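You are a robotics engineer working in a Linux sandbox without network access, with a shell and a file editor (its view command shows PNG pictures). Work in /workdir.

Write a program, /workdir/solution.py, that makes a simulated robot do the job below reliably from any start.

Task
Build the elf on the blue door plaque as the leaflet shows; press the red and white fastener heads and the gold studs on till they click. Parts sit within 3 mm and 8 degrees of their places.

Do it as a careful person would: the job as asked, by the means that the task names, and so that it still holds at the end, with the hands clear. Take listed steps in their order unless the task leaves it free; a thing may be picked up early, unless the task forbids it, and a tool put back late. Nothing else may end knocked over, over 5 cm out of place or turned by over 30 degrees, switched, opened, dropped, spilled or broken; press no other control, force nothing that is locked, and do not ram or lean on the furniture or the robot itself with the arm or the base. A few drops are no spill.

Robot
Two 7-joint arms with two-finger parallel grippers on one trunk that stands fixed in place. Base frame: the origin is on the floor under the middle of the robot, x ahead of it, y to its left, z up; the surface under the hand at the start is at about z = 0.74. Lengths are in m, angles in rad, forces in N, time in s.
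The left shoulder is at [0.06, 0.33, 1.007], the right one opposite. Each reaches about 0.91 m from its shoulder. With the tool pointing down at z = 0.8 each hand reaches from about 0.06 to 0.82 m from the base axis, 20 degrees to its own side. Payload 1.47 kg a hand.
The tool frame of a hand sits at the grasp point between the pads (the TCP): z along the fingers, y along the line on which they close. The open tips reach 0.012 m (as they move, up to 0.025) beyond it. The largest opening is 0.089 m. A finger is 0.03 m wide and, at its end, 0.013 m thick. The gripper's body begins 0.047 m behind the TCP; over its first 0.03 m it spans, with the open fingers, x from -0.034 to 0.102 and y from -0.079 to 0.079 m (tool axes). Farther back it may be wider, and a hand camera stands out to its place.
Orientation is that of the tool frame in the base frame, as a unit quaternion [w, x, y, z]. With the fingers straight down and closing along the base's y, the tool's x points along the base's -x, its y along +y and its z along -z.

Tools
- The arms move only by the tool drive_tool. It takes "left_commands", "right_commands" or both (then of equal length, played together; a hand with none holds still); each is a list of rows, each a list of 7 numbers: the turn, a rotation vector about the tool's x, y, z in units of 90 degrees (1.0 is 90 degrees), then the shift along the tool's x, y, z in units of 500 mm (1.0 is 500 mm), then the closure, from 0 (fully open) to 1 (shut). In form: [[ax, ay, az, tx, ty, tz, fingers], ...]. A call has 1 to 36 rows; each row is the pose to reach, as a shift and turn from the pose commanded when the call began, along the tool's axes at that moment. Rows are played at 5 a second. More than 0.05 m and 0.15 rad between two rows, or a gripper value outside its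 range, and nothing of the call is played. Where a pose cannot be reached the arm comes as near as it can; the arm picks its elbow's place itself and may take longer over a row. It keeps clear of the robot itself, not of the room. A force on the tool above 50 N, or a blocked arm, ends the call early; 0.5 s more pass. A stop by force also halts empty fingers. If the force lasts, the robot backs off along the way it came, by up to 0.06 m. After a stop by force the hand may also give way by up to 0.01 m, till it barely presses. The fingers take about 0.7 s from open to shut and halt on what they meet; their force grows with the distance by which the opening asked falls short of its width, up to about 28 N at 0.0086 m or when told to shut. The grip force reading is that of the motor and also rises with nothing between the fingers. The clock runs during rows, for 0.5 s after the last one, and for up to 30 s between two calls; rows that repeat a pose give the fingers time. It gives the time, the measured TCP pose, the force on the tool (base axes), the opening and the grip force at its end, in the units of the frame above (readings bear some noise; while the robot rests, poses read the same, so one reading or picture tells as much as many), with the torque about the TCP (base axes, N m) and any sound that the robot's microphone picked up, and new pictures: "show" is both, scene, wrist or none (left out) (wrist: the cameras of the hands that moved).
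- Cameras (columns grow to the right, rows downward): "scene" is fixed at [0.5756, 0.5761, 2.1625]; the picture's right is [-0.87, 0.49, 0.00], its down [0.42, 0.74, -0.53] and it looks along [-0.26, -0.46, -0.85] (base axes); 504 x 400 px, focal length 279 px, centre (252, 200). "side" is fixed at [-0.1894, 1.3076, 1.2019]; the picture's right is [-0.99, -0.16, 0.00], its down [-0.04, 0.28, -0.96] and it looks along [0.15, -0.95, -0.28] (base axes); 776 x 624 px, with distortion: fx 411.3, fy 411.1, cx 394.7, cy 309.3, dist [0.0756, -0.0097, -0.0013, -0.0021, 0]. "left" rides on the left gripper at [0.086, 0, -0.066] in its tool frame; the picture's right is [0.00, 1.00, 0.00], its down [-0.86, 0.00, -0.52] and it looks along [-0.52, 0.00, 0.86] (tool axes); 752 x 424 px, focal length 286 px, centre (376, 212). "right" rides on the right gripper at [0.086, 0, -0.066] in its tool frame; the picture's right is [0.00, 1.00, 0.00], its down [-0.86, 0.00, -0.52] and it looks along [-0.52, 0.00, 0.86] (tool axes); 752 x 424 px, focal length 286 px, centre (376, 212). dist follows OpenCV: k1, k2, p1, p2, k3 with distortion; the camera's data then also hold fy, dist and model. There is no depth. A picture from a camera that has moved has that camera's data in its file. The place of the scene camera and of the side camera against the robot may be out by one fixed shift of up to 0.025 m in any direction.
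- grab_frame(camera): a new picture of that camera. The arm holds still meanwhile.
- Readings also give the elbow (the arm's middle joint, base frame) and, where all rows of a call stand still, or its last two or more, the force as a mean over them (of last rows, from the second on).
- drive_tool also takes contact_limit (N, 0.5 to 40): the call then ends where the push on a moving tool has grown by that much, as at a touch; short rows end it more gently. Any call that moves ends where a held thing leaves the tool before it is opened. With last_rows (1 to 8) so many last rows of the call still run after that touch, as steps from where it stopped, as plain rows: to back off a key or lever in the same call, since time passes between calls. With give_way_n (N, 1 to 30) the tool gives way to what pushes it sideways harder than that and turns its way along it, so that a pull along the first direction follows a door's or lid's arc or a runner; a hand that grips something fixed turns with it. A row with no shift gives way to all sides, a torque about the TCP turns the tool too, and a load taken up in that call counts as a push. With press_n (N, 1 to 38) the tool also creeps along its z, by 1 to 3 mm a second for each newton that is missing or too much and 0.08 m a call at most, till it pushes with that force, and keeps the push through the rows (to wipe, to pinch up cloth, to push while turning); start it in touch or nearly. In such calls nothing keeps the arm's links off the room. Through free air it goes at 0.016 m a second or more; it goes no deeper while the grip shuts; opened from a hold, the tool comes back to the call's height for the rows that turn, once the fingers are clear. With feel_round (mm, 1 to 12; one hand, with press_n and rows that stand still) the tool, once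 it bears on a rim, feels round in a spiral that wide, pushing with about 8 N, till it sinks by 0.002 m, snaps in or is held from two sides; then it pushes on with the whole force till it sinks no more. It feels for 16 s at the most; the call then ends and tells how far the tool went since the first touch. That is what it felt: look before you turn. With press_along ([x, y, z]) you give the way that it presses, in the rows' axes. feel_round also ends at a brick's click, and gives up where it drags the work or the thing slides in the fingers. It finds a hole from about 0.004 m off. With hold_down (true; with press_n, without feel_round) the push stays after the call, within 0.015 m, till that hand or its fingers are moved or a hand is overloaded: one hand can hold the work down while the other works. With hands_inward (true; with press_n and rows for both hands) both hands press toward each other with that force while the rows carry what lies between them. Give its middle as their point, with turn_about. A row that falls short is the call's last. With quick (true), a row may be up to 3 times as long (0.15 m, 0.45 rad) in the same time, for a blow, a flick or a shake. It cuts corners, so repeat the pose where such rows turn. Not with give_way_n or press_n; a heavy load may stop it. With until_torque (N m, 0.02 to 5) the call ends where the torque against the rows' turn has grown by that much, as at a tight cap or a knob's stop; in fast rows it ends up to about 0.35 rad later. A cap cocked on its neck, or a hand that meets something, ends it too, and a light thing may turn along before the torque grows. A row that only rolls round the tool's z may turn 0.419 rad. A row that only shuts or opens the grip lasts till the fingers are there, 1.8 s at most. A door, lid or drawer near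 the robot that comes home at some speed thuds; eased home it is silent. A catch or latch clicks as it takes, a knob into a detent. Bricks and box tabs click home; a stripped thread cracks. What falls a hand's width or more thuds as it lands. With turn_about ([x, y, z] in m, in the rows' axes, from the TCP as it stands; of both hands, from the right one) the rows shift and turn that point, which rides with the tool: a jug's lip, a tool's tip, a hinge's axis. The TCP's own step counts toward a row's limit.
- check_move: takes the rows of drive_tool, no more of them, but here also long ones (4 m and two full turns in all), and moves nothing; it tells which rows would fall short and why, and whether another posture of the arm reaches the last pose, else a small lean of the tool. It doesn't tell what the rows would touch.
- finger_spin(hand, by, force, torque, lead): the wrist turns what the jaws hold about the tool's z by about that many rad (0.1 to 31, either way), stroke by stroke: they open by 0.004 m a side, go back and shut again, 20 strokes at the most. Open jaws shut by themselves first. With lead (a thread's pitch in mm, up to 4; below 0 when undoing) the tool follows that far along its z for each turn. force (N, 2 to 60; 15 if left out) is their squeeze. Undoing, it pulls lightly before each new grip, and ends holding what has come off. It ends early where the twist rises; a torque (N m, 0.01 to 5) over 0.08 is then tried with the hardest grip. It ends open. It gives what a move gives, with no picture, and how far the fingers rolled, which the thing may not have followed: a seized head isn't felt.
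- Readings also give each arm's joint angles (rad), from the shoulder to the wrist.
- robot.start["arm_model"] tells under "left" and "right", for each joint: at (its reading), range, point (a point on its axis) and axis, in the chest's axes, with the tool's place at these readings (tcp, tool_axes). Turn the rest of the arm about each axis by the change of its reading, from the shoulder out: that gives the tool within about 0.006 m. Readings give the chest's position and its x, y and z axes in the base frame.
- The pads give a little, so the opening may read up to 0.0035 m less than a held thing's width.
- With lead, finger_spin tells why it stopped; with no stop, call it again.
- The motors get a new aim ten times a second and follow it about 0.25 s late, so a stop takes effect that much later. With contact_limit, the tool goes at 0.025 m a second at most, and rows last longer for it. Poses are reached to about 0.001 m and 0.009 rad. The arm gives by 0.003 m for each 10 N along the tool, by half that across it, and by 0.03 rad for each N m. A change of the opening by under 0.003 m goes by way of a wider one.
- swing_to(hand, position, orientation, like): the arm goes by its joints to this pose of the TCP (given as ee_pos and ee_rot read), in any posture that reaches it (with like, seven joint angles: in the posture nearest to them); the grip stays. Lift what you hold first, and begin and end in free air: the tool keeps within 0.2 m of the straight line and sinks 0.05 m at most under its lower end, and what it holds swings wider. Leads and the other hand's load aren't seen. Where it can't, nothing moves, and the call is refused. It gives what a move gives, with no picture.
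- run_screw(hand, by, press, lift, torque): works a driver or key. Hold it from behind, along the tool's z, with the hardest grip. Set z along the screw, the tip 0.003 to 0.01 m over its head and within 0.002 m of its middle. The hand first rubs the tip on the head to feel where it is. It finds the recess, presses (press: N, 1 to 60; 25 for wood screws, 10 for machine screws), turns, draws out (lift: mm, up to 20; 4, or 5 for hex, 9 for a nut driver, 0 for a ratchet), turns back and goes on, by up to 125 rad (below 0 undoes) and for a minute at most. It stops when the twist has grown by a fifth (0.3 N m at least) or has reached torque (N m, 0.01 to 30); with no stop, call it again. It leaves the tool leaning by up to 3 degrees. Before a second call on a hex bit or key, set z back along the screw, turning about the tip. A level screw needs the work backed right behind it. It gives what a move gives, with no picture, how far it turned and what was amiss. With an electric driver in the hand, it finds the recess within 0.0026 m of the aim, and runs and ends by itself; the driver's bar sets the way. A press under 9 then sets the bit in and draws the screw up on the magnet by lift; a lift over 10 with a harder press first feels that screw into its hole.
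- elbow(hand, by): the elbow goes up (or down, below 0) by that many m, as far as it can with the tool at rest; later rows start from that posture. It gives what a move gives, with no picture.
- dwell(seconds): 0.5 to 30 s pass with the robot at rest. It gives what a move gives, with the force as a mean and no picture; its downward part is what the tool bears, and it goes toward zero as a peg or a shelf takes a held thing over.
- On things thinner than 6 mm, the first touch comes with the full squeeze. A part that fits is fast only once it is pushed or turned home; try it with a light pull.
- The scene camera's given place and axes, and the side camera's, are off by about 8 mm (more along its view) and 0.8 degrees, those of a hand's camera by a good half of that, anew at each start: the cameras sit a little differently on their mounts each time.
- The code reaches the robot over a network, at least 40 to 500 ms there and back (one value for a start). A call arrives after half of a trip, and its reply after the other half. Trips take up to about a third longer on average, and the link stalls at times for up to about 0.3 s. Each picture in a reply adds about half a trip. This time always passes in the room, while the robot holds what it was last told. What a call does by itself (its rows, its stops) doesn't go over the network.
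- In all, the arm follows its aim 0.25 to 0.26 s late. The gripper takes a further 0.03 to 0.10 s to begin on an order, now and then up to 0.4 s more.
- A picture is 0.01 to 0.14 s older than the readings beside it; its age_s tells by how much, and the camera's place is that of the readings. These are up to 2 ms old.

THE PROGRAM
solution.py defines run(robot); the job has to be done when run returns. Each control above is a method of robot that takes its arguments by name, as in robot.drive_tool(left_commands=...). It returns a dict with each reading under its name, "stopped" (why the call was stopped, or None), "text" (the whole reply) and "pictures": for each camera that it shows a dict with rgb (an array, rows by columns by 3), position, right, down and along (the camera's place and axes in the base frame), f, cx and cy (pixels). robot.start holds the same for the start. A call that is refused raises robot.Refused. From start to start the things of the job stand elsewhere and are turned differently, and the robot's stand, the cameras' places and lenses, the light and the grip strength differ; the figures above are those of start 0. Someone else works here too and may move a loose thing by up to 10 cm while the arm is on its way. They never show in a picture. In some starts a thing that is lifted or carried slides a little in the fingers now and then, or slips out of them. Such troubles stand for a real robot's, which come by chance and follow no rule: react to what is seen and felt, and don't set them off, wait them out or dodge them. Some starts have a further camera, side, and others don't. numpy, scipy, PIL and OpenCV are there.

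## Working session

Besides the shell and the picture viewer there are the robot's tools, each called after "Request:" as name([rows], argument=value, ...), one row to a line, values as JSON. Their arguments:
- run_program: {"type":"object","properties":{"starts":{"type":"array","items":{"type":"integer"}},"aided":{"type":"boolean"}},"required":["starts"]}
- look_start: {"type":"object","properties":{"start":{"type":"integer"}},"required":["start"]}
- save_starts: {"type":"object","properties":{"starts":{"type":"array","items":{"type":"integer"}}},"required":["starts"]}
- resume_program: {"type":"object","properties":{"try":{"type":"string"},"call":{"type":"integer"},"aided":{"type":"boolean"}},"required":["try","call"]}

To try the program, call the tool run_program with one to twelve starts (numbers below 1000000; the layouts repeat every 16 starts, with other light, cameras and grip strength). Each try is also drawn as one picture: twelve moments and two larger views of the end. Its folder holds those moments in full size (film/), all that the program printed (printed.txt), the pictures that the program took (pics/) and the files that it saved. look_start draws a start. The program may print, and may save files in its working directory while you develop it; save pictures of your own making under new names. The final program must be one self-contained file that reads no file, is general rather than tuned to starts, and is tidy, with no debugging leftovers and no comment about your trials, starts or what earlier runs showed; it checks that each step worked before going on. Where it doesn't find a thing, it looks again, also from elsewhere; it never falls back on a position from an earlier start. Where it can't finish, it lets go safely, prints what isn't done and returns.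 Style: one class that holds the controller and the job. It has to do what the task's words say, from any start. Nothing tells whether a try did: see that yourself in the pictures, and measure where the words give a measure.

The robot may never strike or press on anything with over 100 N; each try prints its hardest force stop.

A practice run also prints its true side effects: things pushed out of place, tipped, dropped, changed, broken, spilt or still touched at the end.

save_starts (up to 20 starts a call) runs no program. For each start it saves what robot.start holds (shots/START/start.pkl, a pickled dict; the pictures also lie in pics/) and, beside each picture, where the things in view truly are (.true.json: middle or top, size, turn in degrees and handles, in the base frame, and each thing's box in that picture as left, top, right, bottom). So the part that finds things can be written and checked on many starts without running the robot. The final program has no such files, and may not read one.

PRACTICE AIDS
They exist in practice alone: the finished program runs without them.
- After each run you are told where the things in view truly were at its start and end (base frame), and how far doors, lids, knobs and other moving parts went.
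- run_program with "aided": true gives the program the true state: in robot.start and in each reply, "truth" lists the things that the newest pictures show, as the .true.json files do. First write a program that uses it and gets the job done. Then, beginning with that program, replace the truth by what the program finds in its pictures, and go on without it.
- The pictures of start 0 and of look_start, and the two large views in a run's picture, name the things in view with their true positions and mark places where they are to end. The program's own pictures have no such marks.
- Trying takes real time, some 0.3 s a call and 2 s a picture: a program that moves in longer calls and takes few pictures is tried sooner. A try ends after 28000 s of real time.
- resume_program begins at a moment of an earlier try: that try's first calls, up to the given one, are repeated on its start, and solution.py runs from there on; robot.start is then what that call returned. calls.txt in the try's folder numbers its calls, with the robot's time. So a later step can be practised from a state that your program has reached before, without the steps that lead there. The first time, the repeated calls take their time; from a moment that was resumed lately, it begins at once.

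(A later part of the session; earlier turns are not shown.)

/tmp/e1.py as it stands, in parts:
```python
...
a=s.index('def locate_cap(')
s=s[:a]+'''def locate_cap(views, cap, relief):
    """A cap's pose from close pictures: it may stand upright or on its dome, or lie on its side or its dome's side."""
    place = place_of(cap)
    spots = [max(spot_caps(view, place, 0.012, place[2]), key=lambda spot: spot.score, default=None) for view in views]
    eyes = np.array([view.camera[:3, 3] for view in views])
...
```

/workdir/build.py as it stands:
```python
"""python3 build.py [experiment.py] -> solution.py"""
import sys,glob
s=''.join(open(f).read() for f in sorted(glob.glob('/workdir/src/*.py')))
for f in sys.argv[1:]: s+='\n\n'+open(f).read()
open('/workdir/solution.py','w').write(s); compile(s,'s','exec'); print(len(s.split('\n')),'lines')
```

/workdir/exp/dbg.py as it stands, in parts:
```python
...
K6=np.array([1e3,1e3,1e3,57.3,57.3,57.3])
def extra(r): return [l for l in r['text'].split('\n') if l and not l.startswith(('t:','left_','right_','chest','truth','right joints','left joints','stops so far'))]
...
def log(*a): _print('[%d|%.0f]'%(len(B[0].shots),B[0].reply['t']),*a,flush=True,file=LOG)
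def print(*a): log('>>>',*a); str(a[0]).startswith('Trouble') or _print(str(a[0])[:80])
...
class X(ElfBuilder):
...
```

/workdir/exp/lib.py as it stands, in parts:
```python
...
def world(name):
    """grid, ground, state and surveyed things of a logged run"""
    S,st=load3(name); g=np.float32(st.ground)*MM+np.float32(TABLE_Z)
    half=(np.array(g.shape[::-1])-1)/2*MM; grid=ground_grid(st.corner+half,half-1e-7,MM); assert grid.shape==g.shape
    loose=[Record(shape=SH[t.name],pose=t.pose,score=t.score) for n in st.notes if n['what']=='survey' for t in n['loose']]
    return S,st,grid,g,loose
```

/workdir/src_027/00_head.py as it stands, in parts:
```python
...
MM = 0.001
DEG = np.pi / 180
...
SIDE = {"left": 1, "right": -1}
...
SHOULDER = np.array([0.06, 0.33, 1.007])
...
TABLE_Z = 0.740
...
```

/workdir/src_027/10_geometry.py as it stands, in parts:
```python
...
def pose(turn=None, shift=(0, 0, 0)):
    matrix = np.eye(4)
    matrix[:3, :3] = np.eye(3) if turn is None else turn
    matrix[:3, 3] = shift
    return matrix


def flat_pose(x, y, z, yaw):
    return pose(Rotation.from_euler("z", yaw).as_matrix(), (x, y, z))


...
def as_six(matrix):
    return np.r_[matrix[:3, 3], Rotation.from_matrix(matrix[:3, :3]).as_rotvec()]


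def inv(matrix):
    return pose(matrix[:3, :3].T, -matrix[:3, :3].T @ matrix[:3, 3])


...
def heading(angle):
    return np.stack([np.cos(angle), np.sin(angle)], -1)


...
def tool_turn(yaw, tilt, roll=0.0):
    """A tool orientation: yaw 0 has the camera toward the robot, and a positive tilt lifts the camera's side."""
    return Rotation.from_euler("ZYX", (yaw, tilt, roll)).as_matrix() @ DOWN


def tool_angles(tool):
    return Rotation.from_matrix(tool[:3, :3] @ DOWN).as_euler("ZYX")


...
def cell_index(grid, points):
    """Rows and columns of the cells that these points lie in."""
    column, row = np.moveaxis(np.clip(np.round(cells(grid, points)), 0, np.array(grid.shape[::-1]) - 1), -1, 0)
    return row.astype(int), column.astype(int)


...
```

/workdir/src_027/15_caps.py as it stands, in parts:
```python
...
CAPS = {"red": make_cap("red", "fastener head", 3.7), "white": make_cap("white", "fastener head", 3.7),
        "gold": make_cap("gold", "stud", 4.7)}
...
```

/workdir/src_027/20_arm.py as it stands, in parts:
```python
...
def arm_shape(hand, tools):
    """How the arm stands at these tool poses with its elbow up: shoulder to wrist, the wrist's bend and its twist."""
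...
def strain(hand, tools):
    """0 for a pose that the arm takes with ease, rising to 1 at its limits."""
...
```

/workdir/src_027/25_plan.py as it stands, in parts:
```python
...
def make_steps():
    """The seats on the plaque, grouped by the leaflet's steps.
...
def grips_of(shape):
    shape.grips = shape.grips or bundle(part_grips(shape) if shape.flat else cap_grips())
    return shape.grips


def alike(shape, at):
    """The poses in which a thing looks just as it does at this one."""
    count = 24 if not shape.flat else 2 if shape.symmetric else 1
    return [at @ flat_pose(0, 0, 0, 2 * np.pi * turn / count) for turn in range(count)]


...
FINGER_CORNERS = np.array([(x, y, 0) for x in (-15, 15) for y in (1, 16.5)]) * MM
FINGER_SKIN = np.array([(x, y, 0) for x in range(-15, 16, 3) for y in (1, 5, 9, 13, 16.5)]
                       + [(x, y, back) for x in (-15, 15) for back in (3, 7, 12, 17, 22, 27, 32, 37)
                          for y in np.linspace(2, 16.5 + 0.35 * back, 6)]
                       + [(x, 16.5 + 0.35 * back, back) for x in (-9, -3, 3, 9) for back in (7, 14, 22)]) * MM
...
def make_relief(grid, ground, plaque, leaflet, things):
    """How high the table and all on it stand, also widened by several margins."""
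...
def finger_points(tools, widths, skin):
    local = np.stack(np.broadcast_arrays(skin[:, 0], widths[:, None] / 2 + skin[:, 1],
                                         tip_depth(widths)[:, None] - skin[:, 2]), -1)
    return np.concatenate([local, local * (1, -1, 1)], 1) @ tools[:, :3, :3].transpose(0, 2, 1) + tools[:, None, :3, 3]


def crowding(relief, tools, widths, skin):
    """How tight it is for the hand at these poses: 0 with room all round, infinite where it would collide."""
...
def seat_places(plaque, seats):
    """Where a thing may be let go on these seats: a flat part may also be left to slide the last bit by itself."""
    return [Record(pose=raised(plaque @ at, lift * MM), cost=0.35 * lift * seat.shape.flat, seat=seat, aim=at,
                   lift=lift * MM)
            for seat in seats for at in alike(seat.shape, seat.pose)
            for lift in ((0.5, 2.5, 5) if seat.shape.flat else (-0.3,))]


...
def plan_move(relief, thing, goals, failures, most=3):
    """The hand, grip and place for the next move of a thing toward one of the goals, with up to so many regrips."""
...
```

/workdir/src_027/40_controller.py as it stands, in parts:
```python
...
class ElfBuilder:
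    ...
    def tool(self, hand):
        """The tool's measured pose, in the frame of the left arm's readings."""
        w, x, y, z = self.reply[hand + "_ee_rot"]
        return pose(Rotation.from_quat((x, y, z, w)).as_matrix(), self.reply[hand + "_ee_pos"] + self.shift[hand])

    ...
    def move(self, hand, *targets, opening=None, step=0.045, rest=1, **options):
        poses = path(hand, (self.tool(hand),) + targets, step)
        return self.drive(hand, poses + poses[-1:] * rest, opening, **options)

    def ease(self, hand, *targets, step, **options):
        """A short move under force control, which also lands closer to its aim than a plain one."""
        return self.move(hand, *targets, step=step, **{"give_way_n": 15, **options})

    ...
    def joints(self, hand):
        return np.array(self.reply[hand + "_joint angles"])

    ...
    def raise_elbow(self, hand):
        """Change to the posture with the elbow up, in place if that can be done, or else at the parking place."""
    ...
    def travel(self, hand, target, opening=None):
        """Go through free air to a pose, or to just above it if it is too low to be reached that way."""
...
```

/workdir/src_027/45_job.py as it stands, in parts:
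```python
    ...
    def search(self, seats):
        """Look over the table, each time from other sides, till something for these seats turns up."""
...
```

View /workdir/v/a.png

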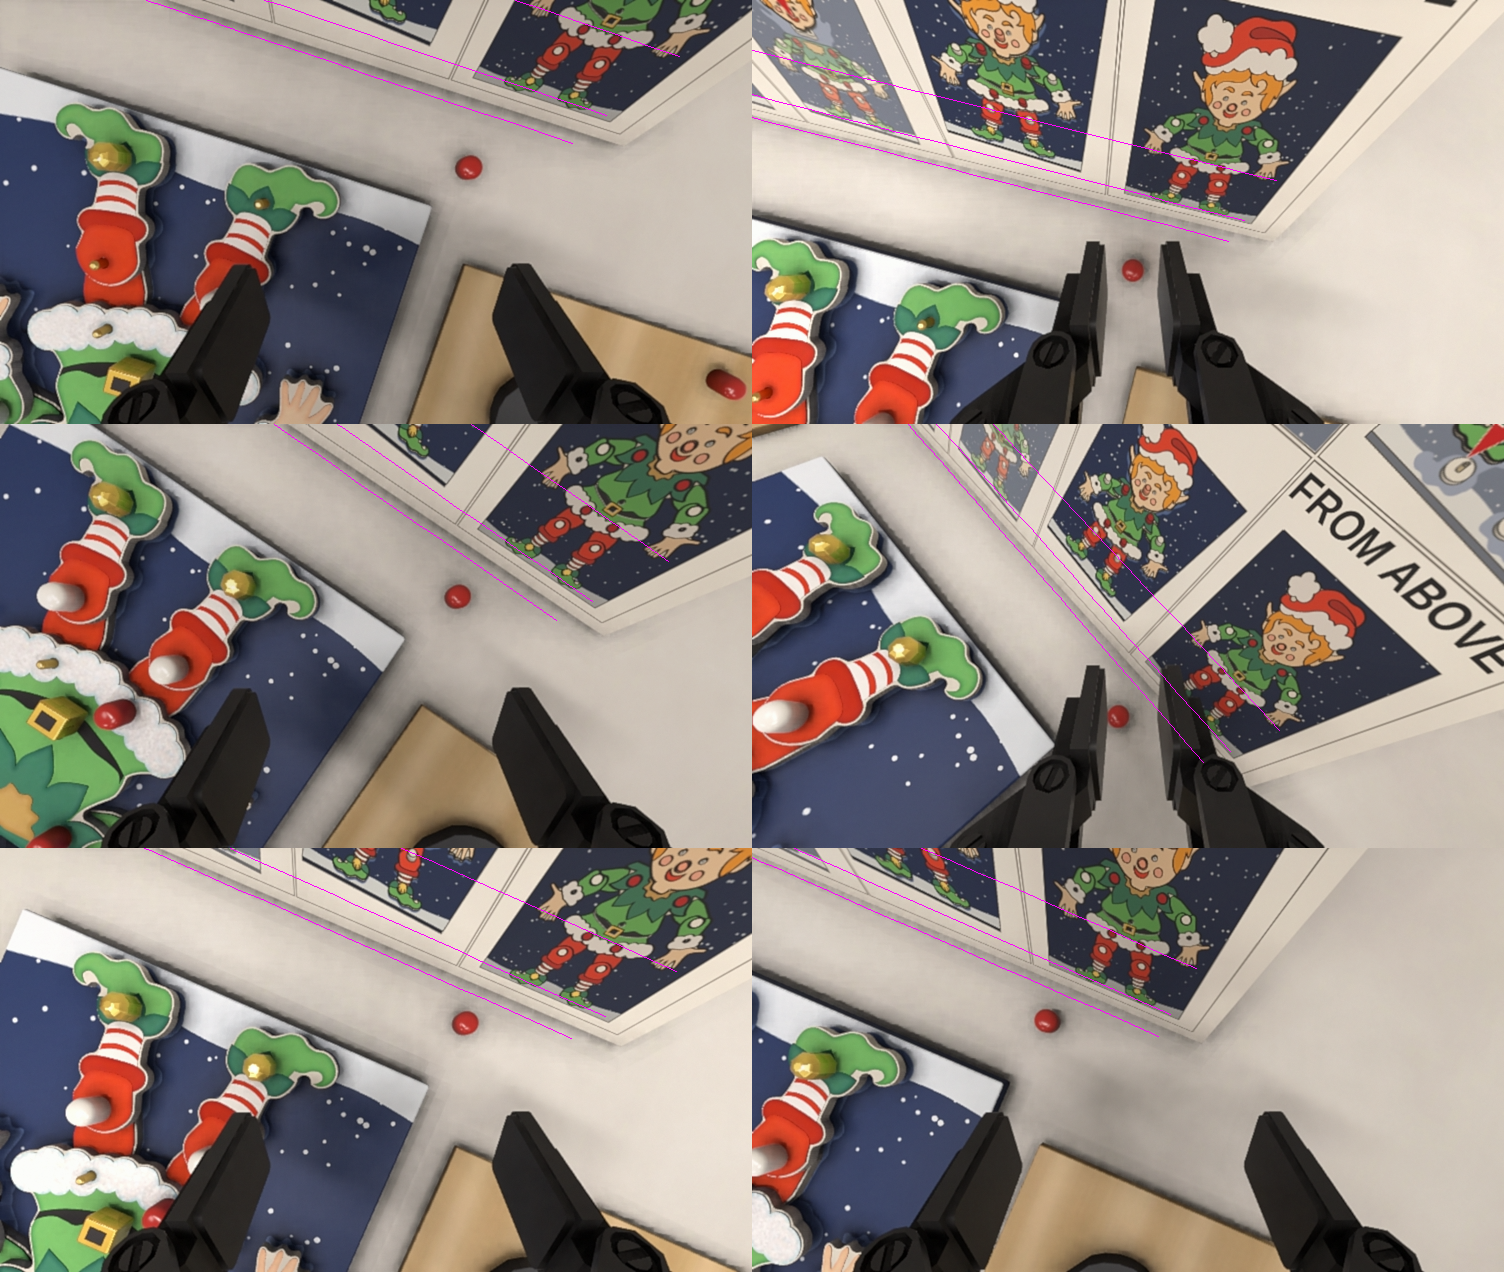

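```bash
cd /workdir; cat src/20_arm.py | sed -n 1,75p; cat > exp/t2.py <<'E'
exec(open('exp/lib.py').read())
S,st,grid,g,loose=world('028_start200')
seats=list(chain(*make_steps())); done=[Record(shape=x.shape,pose=st.plaque@x.pose) for x in seats if x.shape.flat and x.name!='head']
rel=make_relief(grid,g,st.plaque,st.leaflet,done); sh=CAPS['red']; G=grips_of(sh)
for P in ((.8706,-.0663,.7455),(.8804,-.0634,.7455),(.885,-.0575,.7455)):
    T=np.array([a@G.tools for a in alike(sh,pose(None,P))]).reshape(-1,4,4); W=np.tile(G.widths,24); ov=np.tile(G.overlaps,24)
    ok=(T[:,2,2]<-.4)&(abs(T[:,2,1])<.55); T,W,ov=T[ok],W[ok],ov[ok]
    L=np.min([strain(h,T) for h in SIDE],0); c0=crowding(rel,T,W,FINGER_CORNERS); 
    pts=finger_points(T,W,FINGER_SKIN); cf=(rel.widened[0][cell_index(grid,pts)]-pts[...,2]).max(1)/MM
    c1=crowding(rel,T,W,FINGER_SKIN)
    print(P,len(T),'reach',(L<1).sum(),'corners',((L<1)&(c0<np.inf)).sum(),'skin',((L<1)&(cf<.8)).sum(),'all',((L<1)&(c1<np.inf)).sum())
    k=np.flatnonzero(c1<np.inf); k=k[np.argsort(L[k])[:4]]; print([(tool_angles(T[i])[:2].round(2)/DEG,round(L[i],2),ov[i]*1e3) for i in k])
    k=np.flatnonzero((L<1)&(c0<np.inf)); k=k[np.argsort(cf[k])[:4]]; print([(tool_angles(T[i])[:2]/DEG,round(L[i],2),round(cf[i],1)) for i in k])
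    m=plan_move(rel,Record(shape=sh,pose=pose(None,P)),seat_places(st.plaque,[x for x in seats if x.shape is sh]),[],3); print(m.cost)
E
./py exp/t2.py
```

```text
# ---------------------------------------------------------------- the arms

def outward(hand, places):
    """The yaw that has the camera on the side away from the shoulder; the wrist's last joint is centred there."""
    places = np.asarray(places)
    return np.arctan2(places[..., 1] - SIDE[hand] * SHOULDER[1], places[..., 0] - SHOULDER[0]) + np.pi


def unwound_angles(hand, tool):
    """Yaw, tilt and roll, with the yaw inside the range of the wrist's last joint."""
    angles, middle = tool_angles(tool), outward(hand, tool[:3, 3])
    angles[0] = middle + wrap(angles[0] - middle)
    return angles


def path(hand, stations, step):
    """Poses in short steps through the stations, the first left out."""
    poses = []
    for start, end in zip(stations, stations[1:]):
        angles, turn = unwound_angles(hand, start), unwound_angles(hand, end) - unwound_angles(hand, start)
        shift = end[:3, 3] - start[:3, 3]
        count = int(np.ceil(max(np.linalg.norm(shift) / step, np.linalg.norm(turn) / 0.13) - 1e-6))
        poses += [pose(tool_turn(*(angles + share * turn)), start[:3, 3] + share * shift)
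                  for share in np.arange(1, count + 1) / max(count, 1)]
    return poses or [stations[-1]]


def row_for(start, target, closure):
    six = as_six(inv(start) @ target)
    return [*(six[3:] / (np.pi / 2)).tolist(), *(six[:3] / 0.5).tolist(), closure]


def arm_shape(hand, tools):
    """How the arm stands at these tool poses with its elbow up: shoulder to wrist, the wrist's bend and its twist."""
    along = tools[..., :3, 2]
    flange = tools[..., :3, 3] - 0.247 * along - SHOULDER * (1, SIDE[hand], 1)
    forearm = unit(flange)
    for _ in range(3):
        across = unit(forearm - along * (forearm * along).sum(-1, keepdims=True))
        wrist = flange - 0.076 * across
        span = np.linalg.norm(wrist, axis=-1)
        droop = np.arccos(np.clip((0.3512 ** 2 + span ** 2 - 0.2977 ** 2) / (2 * 0.3512 * span), -1, 1))
        slope = (np.arcsin(wrist[..., 2] / span) - droop - 12.75 * DEG)[..., None]
        level = unit(wrist[..., :2])
        forearm = np.concatenate([level * np.cos(slope), np.sin(slope)], -1)
    above = np.concatenate([-level * np.sin(slope), np.cos(slope)], -1)
    bend = np.arccos((forearm * along).sum(-1))
    # A tool that points above the forearm's line gets there only by way of the straight wrist.
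    bend = np.where(-(along * above).sum(-1) < -0.5 * np.sin(bend), -bend, bend)
    twist = np.arctan2((across * tools[..., :3, 1]).sum(-1), (across * tools[..., :3, 0]).sum(-1))
    return Record(span=span, bend=bend, twist=twist, bearing=np.arctan2(level[..., 1], level[..., 0]))


def strain(hand, tools):
    """0 for a pose that the arm takes with ease, rising to 1 at its limits."""
    arm = arm_shape(hand, tools)
    yaw = wrap(np.arctan2(-tools[..., 0, 1], tools[..., 1, 1]) - outward(hand, tools[..., :3, 3]))
    return np.max([(arm.span - 0.60) / (REACH - 0.60), (0.24 - arm.span) / 0.04, (0.9 - arm.bend) / 0.62,
                   (np.maximum(abs(arm.twist), abs(yaw)) - 2.0) / 0.7, (-SIDE[hand] * arm.bearing - 0.6) / 0.45,
                   np.zeros_like(yaw)], 0)


def clear_of_table(tool, load=None):
    """The pose raised as far as needed for the hand and its load to pass over all that lies on the table."""
    lowest = apply(tool, np.vstack([at_height(box((0, 0), (PAD_HALF, 0.02)), 0.025), GRIPPER_SKIN]))[:, 2].min()
    if load:
        lowest = min(lowest, apply(tool @ load.pose, load.shape.bottom)[:, 2].min())
    return raised(tool, max(CLEAR_Z - lowest, 0))


def route(hand, start, end, load, leaflet):
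    """Poses through free air, bowed toward the shoulder or turned down where the straight way would be awkward."""
    direct = path(hand, (start, end), 0.045)
(0.8706, -0.0663, 0.7455) 21816 reach 299 corners 6 skin 6 all 3
[(array([-135.22,   60.16]), np.float64(0.78), np.float64(4.0)), (array([-135.22,   60.16]), np.float64(0.79), np.float64(5.0)), (array([-135.22,   60.16]), np.float64(0.81), np.float64(5.0)), (array([-165.01,   40.11]), np.float64(1.01), np.float64(2.5))]
[(array([ 45., -60.]), np.float64(0.95), np.float64(-0.5)), (array([-135.,   60.]), np.float64(0.78), np.float64(-0.5)), (array([ 45., -60.]), np.float64(0.95), np.float64(-0.0)), (array([-135.,   60.]), np.float64(0.79), np.float64(-0.0))]
6.716246740602007
(0.8804, -0.0634, 0.7455) 21816 reach 120 corners 3 skin 3 all 0
[(array([179.91,  49.85]), np.float64(1.04), np.float64(4.0)), (array([179.91,  49.85]), np.float64(1.06), np.float64(5.0)), (array([179.91,  49.85]), np.float64(1.08), np.float64(5.0)), (array([-165.01,   49.85]), np.float64(1.32), np.float64(4.0))]
[(array([180.,  60.]), np.float64(0.93), np.float64(-0.5)), (array([180.,  60.]), np.float64(0.93), np.float64(-0.0)), (array([180.,  60.]), np.float64(0.93), np.float64(0.5))]
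inf
(0.885, -0.0575, 0.7455) 21816 reach 55 corners 3 skin 3 all 0
[(array([-165.01,   60.16]), np.float64(1.8), np.float64(4.0)), (array([14.9 , -9.74]), np.float64(3.95), np.float64(3.0)), (array([14.9 , -9.74]), np.float64(4.01), np.float64(3.0)), (array([ 0.  , -9.74]), np.float64(4.03), np.float64(3.0))]
[(array([180.,  60.]), np.float64(0.95), np.float64(-0.5)), (array([180.,  60.]), np.float64(0.96), np.float64(-0.0)), (array([180.,  60.]), np.float64(0.99), np.float64(0.5))]
inf
```

```bash
cd /workdir; cat > exp/e_reach.py <<'E'
def run(robot):
    b=X(robot); _print(robot.start['chest position'] if 'chest position' in robot.start else [k for k in robot.start])
    for h in SIDE: b.raise_elbow(h)
    b.leaflet=flat_pose(2,0,TABLE_Z,0)
    for h in SIDE:
      for tilt,off in ((45,0),(20,.5),(50,-.4)):
        way=heading(SIDE[h]*.55); P=lambda r: pose(tool_turn(SIDE[h]*.55+np.pi+off,tilt*DEG),(*(SHOULDER[:2]*(1,SIDE[h])+r*way),.87))
        R=np.arange(.6,1.,.0005); sp=arm_shape(h,np.array([P(r) for r in R])).span
        b.travel(h,P(R[np.argmax(sp>.62)])); out=[]
        for s in (.630,.635,.639,.642,.644,.646,.648):
            T=P(R[np.argmax(sp>s)]); ok=b.ease(h,T,step=2.5*MM,contact_limit=8); e=as_six(inv(T)@b.tool(h))*K6
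            out.append('%.0f:%s%.1f/%.1f j%.2f F%.0f'%(s*1e3,'' if ok else 'X',np.linalg.norm(e[:3]),np.linalg.norm(e[3:]),b.joints(h)[3],np.linalg.norm(b.reply[h+'_force'])))
            if not ok: out.append(str(extra(b.reply))[:150]); break
        _print(h[0],tilt,' '.join(out)); b.move(h,P(R[np.argmax(sp>.6)]))
E
python3 build.py exp/dbg.py exp/e_reach.py
```

```text
2388 lines
```

Request:
run_program(starts=[200], aided=true)

```text
start 200: the program ran to its end; ended at 89 s after 60 calls; force stops 0; side effects: none; picture: runs/029_start200/film.png
truly, at the start (base frame, m): door plaque middle [0.676, 0.073, 0.756], turned 90.0 degrees; elf hand middle [0.582, -0.279, 0.749], turned 6.0 degrees; elf boot middle [0.79, -0.338, 0.754], turned 15.0 degrees; elf hand middle [0.652, 0.464, 0.758], turned -152.0 degrees; elf boot middle [0.729, 0.316, 0.749], turned -3.0 degrees; elf sleeve middle [0.562, -0.173, 0.749], turned 176.0 degrees; elf sleeve middle [0.649, 0.303, 0.756], turned -109.0 degrees; elf thigh middle [0.828, 0.33, 0.753], turned 108.0 degrees; elf thigh middle [0.518, 0.5, 0.747], turned -48.0 degrees; elf tunic middle [0.703, -0.143, 0.762], turned -161.0 degrees; elf head middle [0.81, 0.514, 0.76], turned 94.0 degrees; fastener head middle [0.795, -0.253, 0.751], turned 45.0 degrees; fastener head middle [0.721, -0.255, 0.751], turned 135.0 degrees; fastener head middle [0.869, -0.066, 0.745], turned -114.0 degrees; fastener head middle [0.505, -0.341, 0.751], turned -62.0 degrees; fastener head middle [0.635, -0.41, 0.745], turned 20.0 degrees
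truly, at the end (base frame, m): door plaque middle [0.676, 0.073, 0.756], turned 90.0 degrees; elf hand middle [0.582, -0.279, 0.749], turned 6.0 degrees; elf boot middle [0.79, -0.338, 0.754], turned 15.0 degrees; elf hand middle [0.652, 0.464, 0.758], turned -152.0 degrees; elf boot middle [0.729, 0.316, 0.749], turned -3.0 degrees; elf sleeve middle [0.562, -0.173, 0.749], turned 176.0 degrees; elf sleeve middle [0.649, 0.303, 0.756], turned -109.0 degrees; elf thigh middle [0.828, 0.33, 0.753], turned 108.0 degrees; elf thigh middle [0.518, 0.5, 0.747], turned -48.0 degrees; elf tunic middle [0.703, -0.143, 0.762], turned -161.0 degrees; elf head middle [0.81, 0.514, 0.76], turned 94.0 degrees; fastener head middle [0.795, -0.253, 0.751], turned 45.0 degrees; fastener head middle [0.721, -0.255, 0.751], turned 135.0 degrees; fastener head middle [0.531, -0.188, 0.751], turned 92.0 degrees; large stud middle [0.474, -0.207, 0.746], turned 56.0 degrees; large stud middle [0.501, -0.148, 0.752], turned 2.0 degrees
[0.0, -0.0, 1.0071]
l 45 630:0.3/0.1 j0.78 F0 635:0.6/0.1 j0.71 F0 639:0.9/0.2 j0.63 F1 642:0.6/0.1 j0.57 F1 644:1.2/0.6 j0.55 F0 646:2.8/0.5 j0.42 F1 648:2.6/0.4 j0.35 F1
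l 20 630:0.7/0.3 j0.82 F1 635:0.7/0.3 j0.76 F1 639:0.4/0.4 j0.69 F1 642:0.4/0.3 j0.58 F1 644:0.8/0.5 j0.60 F1 646:0.9/0.4 j0.54 F1 648:X2.6/0.2 j0.38 F0 ['left hand out of reach, approached as far as the arm can: row 1 (row 1: the arm is stretched; short by 0.0 m and 0.0 rad)']
l 50 630:1.2/0.3 j0.81 F1 635:0.8/0.3 j0.74 F1 639:0.5/0.6 j0.68 F1 642:0.4/0.4 j0.59 F1 644:0.4/0.4 j0.54 F0 646:0.3/0.4 j0.51 F1 648:1.3/0.5 j0.35 F0
r 45 630:0.6/0.4 j0.80 F1 635:0.3/0.2 j0.73 F2 639:0.3/0.2 j0.66 F1 642:0.7/0.2 j0.60 F1 644:0.6/0.5 j0.56 F1 646:0.6/0.2 j0.45 F1 648:0.9/0.4 j0.38 F1
r 20 630:0.5/0.2 j0.82 F1 635:0.9/0.5 j0.79 F1 639:0.4/0.2 j0.69 F0 642:0.5/0.2 j0.63 F1 644:0.3/0.6 j0.62 F1 646:0.7/0.5 j0.52 F1 648:X2.2/0.2 j0.41 F2 ['right hand out of reach, approached as far as the arm can: row 1 (row 1: the arm is stretched; short by 0.0 m and 0.0 rad)']
r 50 630:1.3/0.3 j0.88 F1 635:1.0/0.5 j0.80 F1 639:1.1/0.3 j0.73 F1 642:1.0/0.2 j0.68 F1 644:0.7/0.3 j0.61 F0 646:0.5/0.3 j0.57 F0 648:1.4/0.3 j0.42 F0
```

```bash
cd /workdir; grep -n REACH src/*.py; awk -F'[[|]' '($2>=66 && $2<=86)||($2>=142 && $2<=175)' runs/028_start207/log.txt | grep -E "PLAN|squeeze|held|>>>| cap |inspect|load|drive" | cut -c1-150; for n in 202 204 205 206; do grep -B5 -E ">>>.*(proper|boot slipped|\) slipped)" runs/028_start$n/log.txt | grep -E "PLAN|squeeze|held|>>>|load|drive" | cut -c1-150; done
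```

```text
src/00_head.py:33:REACH = 0.635
src/20_arm.py:60:    return np.max([(arm.span - 0.60) / (REACH - 0.60), (0.24 - arm.span) / 0.04, (0.9 - arm.bend) / 0.62,
[66|557] inspect boot 0.95 [ 844.  -334.3  750. ] slope 7
[66|557] PLAN boot right 7.7 w 40.0 ov 4.4 [-150.1   33.9   -6.2] -> rest [606.9 200.  759.8] 0 [-80.  30.   0.] 
[67|585]   squeeze 35.0 -> 40.7 F 14 dt 1.1 dz 0.3 [ 0.4 -0.2]  [ 0.2 -0.6 -0.8]
[67|586]   squeeze 0.0 -> 40.7 F 27 dt 1.3 dz 0.3 [ 0.4 -0.2]  [-0.8  0.4  0.4]
[67|589]  held w 40.7 [-0.3  0.   0.9]
[67|597]   squeeze 47.7 -> 47.3 F 0 dt 1.2 dz 0.3 [ 0.4 -0.2]  [ 0.7 -0.4 -0.8]
[69|603] inspect boot 0.94 [603.6 188.7 760. ] slope 1
[69|603] PLAN boot left 2.5 w 35.9 ov 4.4 [69.5 29.2 -0.2] -> right boot [-168.4   30.     0. ] lift 0.5
[70|622]   squeeze 30.9 -> 33.0 F 4 dt 1.2 dz 0.6 [ 0.5 -0.3]  [0.5 0.1 4.6]
[70|623]   squeeze 0.0 -> 0.2 F 22 dt 1.8 dz 0.6 [ 0.5 -0.3]  [-2.   0.6  7.2]
[70|625]   squeeze 42.9 -> 43.3 F 0 dt 1.8 dz 0.6 [ 0.5 -0.3]  [ 0.2  0.3 -0.6]
[70|625] >>> Trouble: the fingers have no proper hold of the boot.
[74|640] inspect boot 0.98 [609.3 186.7 759.2] slope 1
[74|640] PLAN boot left 3.0 w 32.2 ov 4.4 [77.3 29.6 -0.4] -> right boot [-158.4   30.     0. ] lift 0.5
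[75|655]   squeeze 27.2 -> 32.0 F 10 dt 1.2 dz 0.2 [ 0.2 -0.1]  [0.2 0.4 2.2]
[75|656]   squeeze 0.0 -> 32.0 F 27 dt 1.2 dz 0.2 [ 0.2 -0.1]  [0.4 0.3 1.6]
[75|658]  held w 31.4 [-0.4  0.   0.8]
[76|664]  load 0.68 [1.4 0.3 0.8] [-1.5 -0.2 -1.4]
[76|668]   drive [2, 6] err [-0.   0.5  8.9] w 17.6 stopped in row 6 (left hand): the force on the tool changed by as much as was asked; the commanded
[76|670]   drive [1, 6] err [ 0.2 -0.3  7.8] w 0.4 stopped in row 7 (left hand): the force on the tool changed by as much as was asked; the commanded 
[76|670] >>> Trouble: the boot slipped out of the fingers.
[80|680] inspect boot 0.85 [843.5 159.1 764.2] slope 1
[80|680] PLAN boot left 2.9 w 32.6 ov 4.4 [-158.    30.7   -0.5] -> right boot [-158.4   30.     0. ] lift 0.5
[81|690]   squeeze 27.6 -> 32.7 F 14 dt 1.2 dz 0.2 [0.2 0.3]  [-0.9 -1.5  1.9]
[81|692]   squeeze 0.0 -> 32.7 F 27 dt 1.0 dz 0.2 [0.2 0.3]  [-1.5 -2.   3.3]
[81|694]  held w 25.1 [-0.6  0.   1.4]
[81|695]   drive [] err [-0.4 -0.5 -0.9] w 0.0 stopped in row 3 (left hand): the held thing left the tool; the commanded pose is now the measured one 
[81|695] >>> Trouble: the boot slipped out of the fingers.
[85|706] inspect boot 0.95 [836.1 176.9 767.9] slope 21
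[85|706] PLAN boot left 4.5 w 42.3 ov 4.4 [143.6  48.5  14.1] -> right boot [141.6  30.    0. ] lift 2.5
[86|716]   squeeze 37.3 -> 42.7 F 14 dt 1.2 dz -0.1 [-0.4 -0.4]  [ 0.5 -0.4  0.8]
[86|717]   squeeze 0.0 -> 42.7 F 27 dt 1.2 dz -0.1 [-0.4 -0.4]  [-0.5 -1.1  0.8]
[86|719]  held w 42.7 [0.1 0.  0.5]
[142|1426]  load 0.47 [ 0. -0.  0.] [-0.  0. -0.]
[142|1432]   drive [1, 6] err [ 0.1 -0.3  2.6] w 14.2 stopped in row 13 (left hand): the force on the tool changed by as much as was asked; the comman
[144|1445]  cap white 0.56 [ 713.8 -233.6  751.5] 0 ['white', 'white']
[144|1445] PLAN white fastener head right 3.9 w 14.0 ov 4.0 [154.7  60.    0. ] -> left knee [-177.8   60.     0. ] 
[145|1458]   squeeze 11.0 -> 13.9 F 6 dt 1.2 dz 0.4 [ 0.2 -0. ]  [0.5 0.  0. ]
[145|1459]   squeeze 0.0 -> 13.9 F 28 dt 1.2 dz 0.4 [ 0.2 -0. ]  [ 0.  -0.6 -0.2]
[145|1462]  held w 13.9 [-0.2  0.   0.6]
[145|1464]   drive [] err [-16.3 -50.    0.9] w 0.0 stopped in row 9 (right hand): the held thing left the tool; the commanded pose is now the measure
[145|1464] >>> Trouble: the white fastener head slipped out of the fingers.
[149|1485]  cap white 0.09 [664.8 602.  745.5] 0 ['white', 'white']
[149|1485] >>> Trouble: the white fastener head isn't where it was.
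[153|1502]  cap gold 0.53 [558.2 -50.8 751.5] 0 ['gold', 'gold']
[153|1502] PLAN gold stud left 3.0 w 14.0 ov 3.5 [72.9 40.   0. ] -> left ankle [-177.8   40.     0. ] 
[154|1521]   squeeze 11.0 -> 14.3 F 8 dt 1.2 dz -0.4 [-0.3 -0.2]  [0.6 0.  0.3]
[154|1522]   squeeze 0.0 -> 14.3 F 28 dt 1.2 dz -0.4 [-0.3 -0.2]  [ 0.5  0.4 -0.9]
[154|1525]  held w 14.3 [-0.   0.  -0.1]
[155|1530]  load 0.57 [ 0.3 -0.7  0.2] [-0. -0. -0.]
[155|1536]   drive [1, 6] err [ 0.3 -0.1  2.2] w 14.3 stopped in row 13 (left hand): the force on the tool changed by as much as was asked; the comman
[157|1544]  cap white 0.28 [932.1 565.1 753.7] 0 ['white', 'white']
[157|1544] >>> Trouble: the white fastener head isn't where it was.
[161|1558]  cap white 0.29 [944.8 553.4 752.5] 110 ['white', 'white']
[161|1558] PLAN white fastener head left inf w 14.0 ov 4.5 [-39.5 -70.    0. ] -> left knee [-87.8   0.  180. ] 
[161|1558] >>> Trouble: there is no way to take the white fastener head to its seat.
[165|1576]  cap white 0.33 [944.7 556.  752. ] 110 ['white', 'white']
[165|1576] PLAN white fastener head left inf w 14.0 ov 4.5 [ 30.9 -70.   -0. ] -> left knee [-87.8   0.  180. ] 
[165|1576] >>> Trouble: there is no way to take the white fastener head to its seat.
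[49|446]   squeeze 36.5 -> 41.4 F 16 dt 1.5 dz -0.5 [ 0.1 -0. ]  [0.  0.9 0. ]
[49|447]   drive [] err [0.9 0.  4. ] w 0.1 stopped in row 2 (right hand): the held thing left the tool; the commanded pose is now the measured one 
[49|447]   squeeze 0.0 -> 0.1 F 23 dt 1.8 dz -0.5 [ 0.1 -0. ]  [-0.1  0.7  1.3]
[49|449]   squeeze 48.5 -> 48.5 F 0 dt 1.7 dz -0.5 [ 0.1 -0. ]  [0.7 0.  0.2]
[49|449] >>> Trouble: the fingers have no proper hold of the boot.
[20|133] PLAN thigh left 1.8 w 63.8 ov 4.4 [-108.9   29.9    8. ] -> left thigh [-105.2   15.     0. ] lift 0.5
[21|142]   squeeze 58.8 -> 59.0 F 0 dt 1.3 dz 0.6 [0.4 1.2]  [ 0.3  0.6 -0.2]
[21|143]   squeeze 70.8 -> 71.1 F 0 dt 1.2 dz 0.6 [0.4 1.2]  [-0.2  0.2  0.4]
[21|143] >>> Trouble: the fingers have no proper hold of the thigh.
[52|489] PLAN boot (mirrored) left 4.3 w 41.5 ov 3.0 [102.4  22.5 -14.5] -> left boot [30.2 15.   0. ] lift 0.5
[53|501]   squeeze 36.5 -> 37.8 F 4 dt 1.5 dz 0.3 [-0.2 -0.3]  [-0.1  1.6  3.9]
[53|502]   squeeze 48.5 -> 49.1 F 0 dt 1.5 dz 0.3 [-0.2 -0.3]  [-0.9  0.8  0.3]
[53|502] >>> Trouble: the fingers have no proper hold of the boot (mirrored).
[62|591]   squeeze 27.4 -> 31.5 F 13 dt 1.5 dz 0.9 [0.4 0.6]  [ 0.6  0.4 -0.2]
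[62|592]   squeeze 0.0 -> 31.5 F 26 dt 1.6 dz 0.9 [0.4 0.6]  [-0.3  0.4 -0.9]
[62|595]  held w 31.5 [-0.4  0.   1.1]
[62|599]   drive [] err [1.6 0.9 0.1] w 0.1 stopped in row 13 (left hand): the held thing left the tool; the commanded pose is now the measured one 
[62|599] >>> Trouble: the boot (mirrored) slipped out of the fingers.
[49|405]   squeeze 30.9 -> 36.9 F 15 dt 1.4 dz 0.4 [-0.6 -0.3]  [-0.1  0.2  0. ]
[49|406]   squeeze 0.0 -> 36.9 F 27 dt 1.1 dz 0.4 [-0.6 -0.3]  [-0.2 -0.6  0.2]
[49|409]  held w 36.9 [0.4 0.  0.6]
[49|413]   drive [] err [-1.7  0.9 -1.7] w 0.3 stopped in row 14 (right hand): the held thing left the tool; the commanded pose is now the measured on
[49|413] >>> Trouble: the boot slipped out of the fingers.
```

```bash
cd /workdir; cat > exp/gs.py <<'E'
import re,glob,collections,sys
R=collections.defaultdict(lambda:collections.Counter()); rows=[]
for f in sorted(glob.glob('runs/02[1-9]*/log.txt')+glob.glob('runs/03*/log.txt')):
    cur=None
    def end(o):
        global cur
        if cur and cur['sq']: cur['o']=o; rows.append(cur)
        cur=None
    for l in open(f):
        m=re.search(r'PLAN (.*?) (left|right) ([\d.inf]+) w ([\d.]+) ov ([\d.]+) \[(.*?)\] -> (.*)\[(.*?)\] *(lift.*)?$',l)
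        if m:
            end('ok'); a=[float(x) for x in m[6].split()]; b=[float(x) for x in m[8].split()]
            cur=dict(f=f[5:-8],k=m[1].replace(' (mirrored)',''),w=float(m[4]),ov=float(m[5]),src=a,t=b[1],sq=[],held=None)
        elif cur:
            if m:=re.search(r'squeeze ([\d.]+) -> ([\d.]+) F (\d+) dt \S+ dz (\S+) .*\[(.*)\]$',l): cur['sq'].append((float(m[2]),float(m[4]),float(m[5].split()[2])))
            elif m:=re.search(r'held w ([\d.]+)',l): cur['held']=float(m[1])
            elif 'DROP' in l: end('ok')
            elif 'no proper hold' in l: end('moved' if cur['sq'][0][0]<cur['w']-4.6 else 'nohold')
            elif 'slipped' in l: end('slip')
            elif '>>>' in l: end('other' if 'Trouble' in l else 'ok')
    end('ok')
if __name__=='__main__':
  for r in rows:
    flat='head' not in r['k'].split()[1:] and 'stud' not in r['k']
    R[(r['k'] if flat else 'cap',round(r['w']) if flat else 0,round(r['ov']) if flat else 0)][r['o']]+=1
  for k in sorted(R):
    if sum(R[k].values())>2 or R[k]['ok']<sum(R[k].values()): print(k,dict(R[k]))
  for r in rows:
    if r['o'] in('nohold','slip') and r['k'] in('boot','thigh','hand','sleeve'): print(r['f'],r['k'],r['w'],r['ov'],'t',r['t'],r['src'],r['o'],r['sq'][:2],r['held'])
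E
python3 exp/gs.py
```

```text
Traceback (most recent call last):
  File "/workdir/exp/gs.py", line 18, in <module>
    elif 'no proper hold' in l: end('moved' if cur['sq'][0][0]<cur['w']-4.6 else 'nohold')
                                               ~~~~~~~~~^^^
IndexError: list index out of range
```

```bash
cd /workdir; sed -i "s/end('moved' if cur\['sq'\]\[0\]\[0\]/end('moved' if cur['sq'] and cur['sq'][0][0]/; s/squeeze (\[\\\\d.\]+) -> (\[\\\\d.\]+)/squeeze ([\\\\d.]+) -> (-?[\\\\d.]+)/" exp/gs.py; python3 exp/gs.py
```

```text
('boot', 22, 3) {'ok': 3}
('boot', 22, 4) {'ok': 7}
('boot', 32, 3) {'slip': 1}
('boot', 32, 4) {'slip': 1}
('boot', 33, 4) {'ok': 1, 'slip': 1}
('boot', 36, 3) {'ok': 3, 'slip': 1}
('boot', 36, 4) {'ok': 40, 'slip': 1, 'moved': 1, 'nohold': 1}
('boot', 40, 4) {'ok': 4}
('boot', 42, 3) {'ok': 2, 'nohold': 4}
('boot', 42, 4) {'ok': 4, 'slip': 1, 'moved': 3}
('boot', 58, 4) {'ok': 11}
('cap', 0, 0) {'ok': 193, 'other': 4, 'slip': 5, 'nohold': 3}
('face-down sleeve', 28, 4) {'ok': 10}
('hand', 27, 3) {'ok': 11}
('hand', 27, 4) {'ok': 16}
('hand', 28, 3) {'ok': 3}
('hand', 28, 4) {'ok': 2, 'slip': 1}
('hand', 30, 3) {'ok': 14}
('hand', 30, 4) {'ok': 1, 'nohold': 2}
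('hand', 32, 3) {'ok': 3}
('hand', 34, 4) {'ok': 3}
('hand', 72, 3) {'ok': 15}
('hand', 72, 4) {'ok': 3}
('head', 12, 8) {'moved': 1, 'ok': 2, 'slip': 7, 'nohold': 1}
('head', 12, 9) {'ok': 30, 'nohold': 2, 'slip': 1}
('sleeve', 28, 3) {'ok': 7, 'slip': 1}
('sleeve', 28, 4) {'ok': 62, 'slip': 1, 'other': 1, 'moved': 1}
('sleeve', 61, 3) {'ok': 4, 'other': 1}
('sleeve', 61, 4) {'ok': 18}
('thigh', 34, 4) {'ok': 41, 'slip': 1, 'nohold': 2}
('thigh', 64, 4) {'ok': 44, 'other': 1, 'moved': 2}
('tunic', 14, 6) {'ok': 10}
('tunic', 14, 7) {'ok': 19}
('tunic', 18, 6) {'ok': 3, 'moved': 1}
('tunic', 18, 7) {'ok': 4}
025_start118 boot 41.5 4.4 t 30.0 [67.0, 29.6, 0.3] slip [(41.7, 0.8, 1.8), (41.7, 0.8, 2.2)] None
025_start118 boot 35.6 4.4 t 15.0 [43.5, 15.0, 0.4] slip [(36.3, 0.3, 0.0), (36.3, 0.3, 0.5)] 36.3
025_start123 hand 29.9 4.4 t 15.0 [93.6, 15.7, 1.4] nohold [(27.0, -0.2, 0.4), (25.9, -0.2, 2.4)] None
025_start127 hand 29.7 4.4 t 55.0 [67.1, 51.9, -15.6] nohold [(25.5, 0.5, 1.0), (36.4, 0.5, -0.3)] None
026_start128 sleeve 27.8 4.4 t -20.0 [172.2, -20.2, 0.8] slip [(26.1, 1.0, 2.7), (25.7, 1.0, 4.3)] None
026_start129 hand 27.6 4.4 t 45.0 [-158.1, 50.5, 0.1] slip [(27.4, 0.6, 0.2), (27.4, 0.6, 0.4)] 27.4
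026_start141 boot 41.5 3.0 t 15.0 [102.8, 23.1, -14.6] nohold [(41.1, 0.7, 2.8), (19.3, 0.7, 9.7)] None
027_start118 thigh 34.2 4.4 t 15.0 [-80.6, 15.2, 0.1] slip [(34.4, 0.3, 0.1), (34.4, 0.3, -0.9)] 34.4
027_start141 sleeve 28.0 3.0 t 0.0 [-146.0, -0.2, -1.5] slip [(28.2, -0.9, 0.0), (28.2, -0.9, -0.9)] 28.2
027_start141 thigh 33.8 4.4 t 15.0 [177.6, 14.6, 0.0] nohold [(30.1, 0.5, 2.4), (41.2, 0.5, -0.2)] None
027_start141 thigh 33.8 4.4 t 15.0 [177.7, 14.7, -0.1] nohold [(30.9, 0.1, 2.1), (0.2, 0.1, 6.7)] None
027_start141 boot 41.5 3.0 t 15.0 [102.7, 23.2, -15.1] nohold [(37.4, -0.2, 4.4), (48.5, -0.2, 0.1)] None
028_start202 boot 41.5 3.0 t 15.0 [128.7, 15.0, -0.0] nohold [(41.4, -0.5, 0.0), (0.1, -0.5, 1.3)] None
028_start205 boot 41.5 3.0 t 15.0 [102.4, 22.5, -14.5] nohold [(37.8, 0.3, 3.9), (49.1, 0.3, 0.3)] None
028_start205 boot 32.4 3.0 t -20.0 [-126.2, -14.3, 16.3] slip [(31.5, 0.9, -0.2), (31.5, 0.9, -0.9)] 31.5
028_start206 boot 35.9 3.0 t 0.0 [-87.0, 5.9, -0.2] slip [(36.9, 0.4, 0.0), (36.9, 0.4, 0.2)] 36.9
028_start207 boot 35.9 4.4 t 30.0 [69.5, 29.2, -0.2] nohold [(33.0, 0.6, 4.6), (0.2, 0.6, 7.2)] None
028_start207 boot 32.2 4.4 t 30.0 [77.3, 29.6, -0.4] slip [(32.0, 0.2, 2.2), (32.0, 0.2, 1.6)] 31.4
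028_start207 boot 32.6 4.4 t 30.0 [-158.0, 30.7, -0.5] slip [(32.7, 0.2, 1.9), (32.7, 0.2, 3.3)] 25.1
```

```bash
cd /workdir; ls; wc -l src/*.py; cat src/00_head.py
```

```text
build.py
exp
mont.py
pics
py
runs
sh.py
shots
show.py
solution.py
src
src_015
src_021
src_021b
src_025
src_027
start0
v
    82 src/00_head.py
   129 src/05_data.py
   457 src/10_geometry.py
   184 src/15_caps.py
   391 src/17_table.py
   147 src/20_arm.py
   332 src/25_plan.py
   185 src/40_controller.py
   373 src/45_job.py
     4 src/50_run.py
  2284 total
"""Build the elf on the door plaque, in the leaflet's order.

Lengths are in m and angles in rad unless a comment says otherwise. Poses are 4x4 matrices. The plaque's frame has its
origin in the middle of the plaque's face, y toward the elf's head and z up. A flat part's frame lies in its printed
face.
"""
from itertools import chain, cycle, permutations, product, takewhile
from types import SimpleNamespace as Record

import cv2
import numpy as np
from scipy.optimize import least_squares
from scipy.spatial import cKDTree
from scipy.spatial.transform import Rotation

MM = 0.001
DEG = np.pi / 180

# The robot.
SIDE = {"left": 1, "right": -1}
OTHER = {"left": "right", "right": "left"}
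DOWN = np.diag([-1.0, 1.0, -1.0])
FULL_OPENING = 0.089
PAD_HALF = 0.015
FINGER_THICK = 0.013
FINGER_TIPS = np.array([0.0, 0.0, 0.02])
FINGER_GAP = 3.5 * MM
ARM_GIVE = 0.3 * MM  # for each newton along the tool
CAMERA_PLACE = np.array([0.086, 0.0, -0.066])
CAMERA_SLANT = 31 * DEG
CAMERA_DOUBT = 0.5 * MM
SHOULDER = np.array([0.06, 0.33, 1.007])
REACH = 0.635
PARKING = np.array([0.46, 0.5, 0.98])
SWING_Z = 0.9
EASY_JOINTS = np.array([(-1.7, -2.0, -1.6, -3.05, -2.2, 0, -2.95), (1.7, 2.0, 1.6, 3.05, 2.2, 2.9, 2.95)])

# The kit.
TABLE_Z = 0.740
BOARD_Z = TABLE_Z + 6 * MM
FOAM_Z = TABLE_Z + 15 * MM
PLAQUE_Z = TABLE_Z + 14 * MM
PLAQUE_HALF = np.array([0.125, 0.165])
PLAQUE_BLUE = np.array([105, 122, 159])
PLAQUE_SEARCH = ((0.62, 0.03), (0.72, 0.03), (0.5, 0.03), (0.62, 0.18), (0.62, -0.15))
LEAFLET_HALF = 0.215
LEAFLET_LEAN = 30 * DEG
CLEAR_Z = PLAQUE_Z + 35 * MM
CALIBRATION_VIEWS = ((0.3, 0, 31), (0.25, -1.3, 10), (0.22, 0, 0), (0.25, 1.3, 10), (0.22, 0, 42))  # m, rad, degrees
SURVEY_SPOTS = ((0.12, 0.22), (0.12, 0.44), (-0.11, 0.44), (-0.11, 0.22))
TABLE_HALF = np.array([0.3, 0.56])
THICK = 5.5 * MM
HOLE_RADIUS = 2.75 * MM
PEG_RADIUS = 2.4 * MM
CAP_RADIUS = 7 * MM
CAP_HEIGHT = 11 * MM
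CAP_SOCKET = 6.2 * MM

# Where a thing is tried on its pegs, one after the other: mm along the tool's x and y.
OFFSETS = ((0, 0), (0, 0), (1.4, 0), (-1.4, 0), (0, 1.2), (0, -1.2))

# Pegs on the plaque's +x side, in mm: x, y and the height of the tip.
PEGS = {"shoulder": (31.0, 26.4, 17.7), "elbow": (67.65, 13.3, 17.7), "wrist": (80.4, -7.35, 13.0),
        "hip": (22.5, -49.15, 17.7), "knee": (32.6, -83.8, 17.7), "ankle": (38.2, -138.8, 17.7)}
EYE_PEGS = ((-14.25, 64.6, 19.0), (9.85, 64.6, 19.0))

# Spacers on the plaque, in mm: the radius of those round a peg, and the middle, half sizes and height of the head's.
SPACERS = {"wrist": 9.5, "ankle": 12.5}
HEAD_SPACER = ((-3.5, 97.5), (20.0, 40.0), 11.3)

# Holes of the flat parts, in mm.
HOLES = {"sleeve": ((-19.45, 0), (19.45, 0)), "thigh": ((-18.05, 0), (18.05, 0)),
         "hand": ((67.55, 13.45), (80.55, -7.6)), "boot": ((32.6, -83.75), (38.2, -138.85)),
         "tunic": ((-31, 26.4), (31, 26.4), (-22.5, -49.15), (22.5, -49.15)), "head": ((-14.25, 64.6), (9.85, 64.6))}

# Raised knobs, in mm: middle, half sizes and height.
KNOBS = {"tunic": ((0.0, -32.3), (9.0, 7.0), 10.5), "head": ((-1.4, 53.6), (6.0, 6.0), 12.5)}

PAINT = {"card": (225, 222, 220), "green": (112, 174, 100), "pine": (64, 120, 100), "red": (218, 68, 38),
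         "skin": (230, 190, 160), "orange": (240, 155, 50), "tan": (185, 152, 92), "black": (42, 42, 44),
         "hole": (55, 52, 50)}
```

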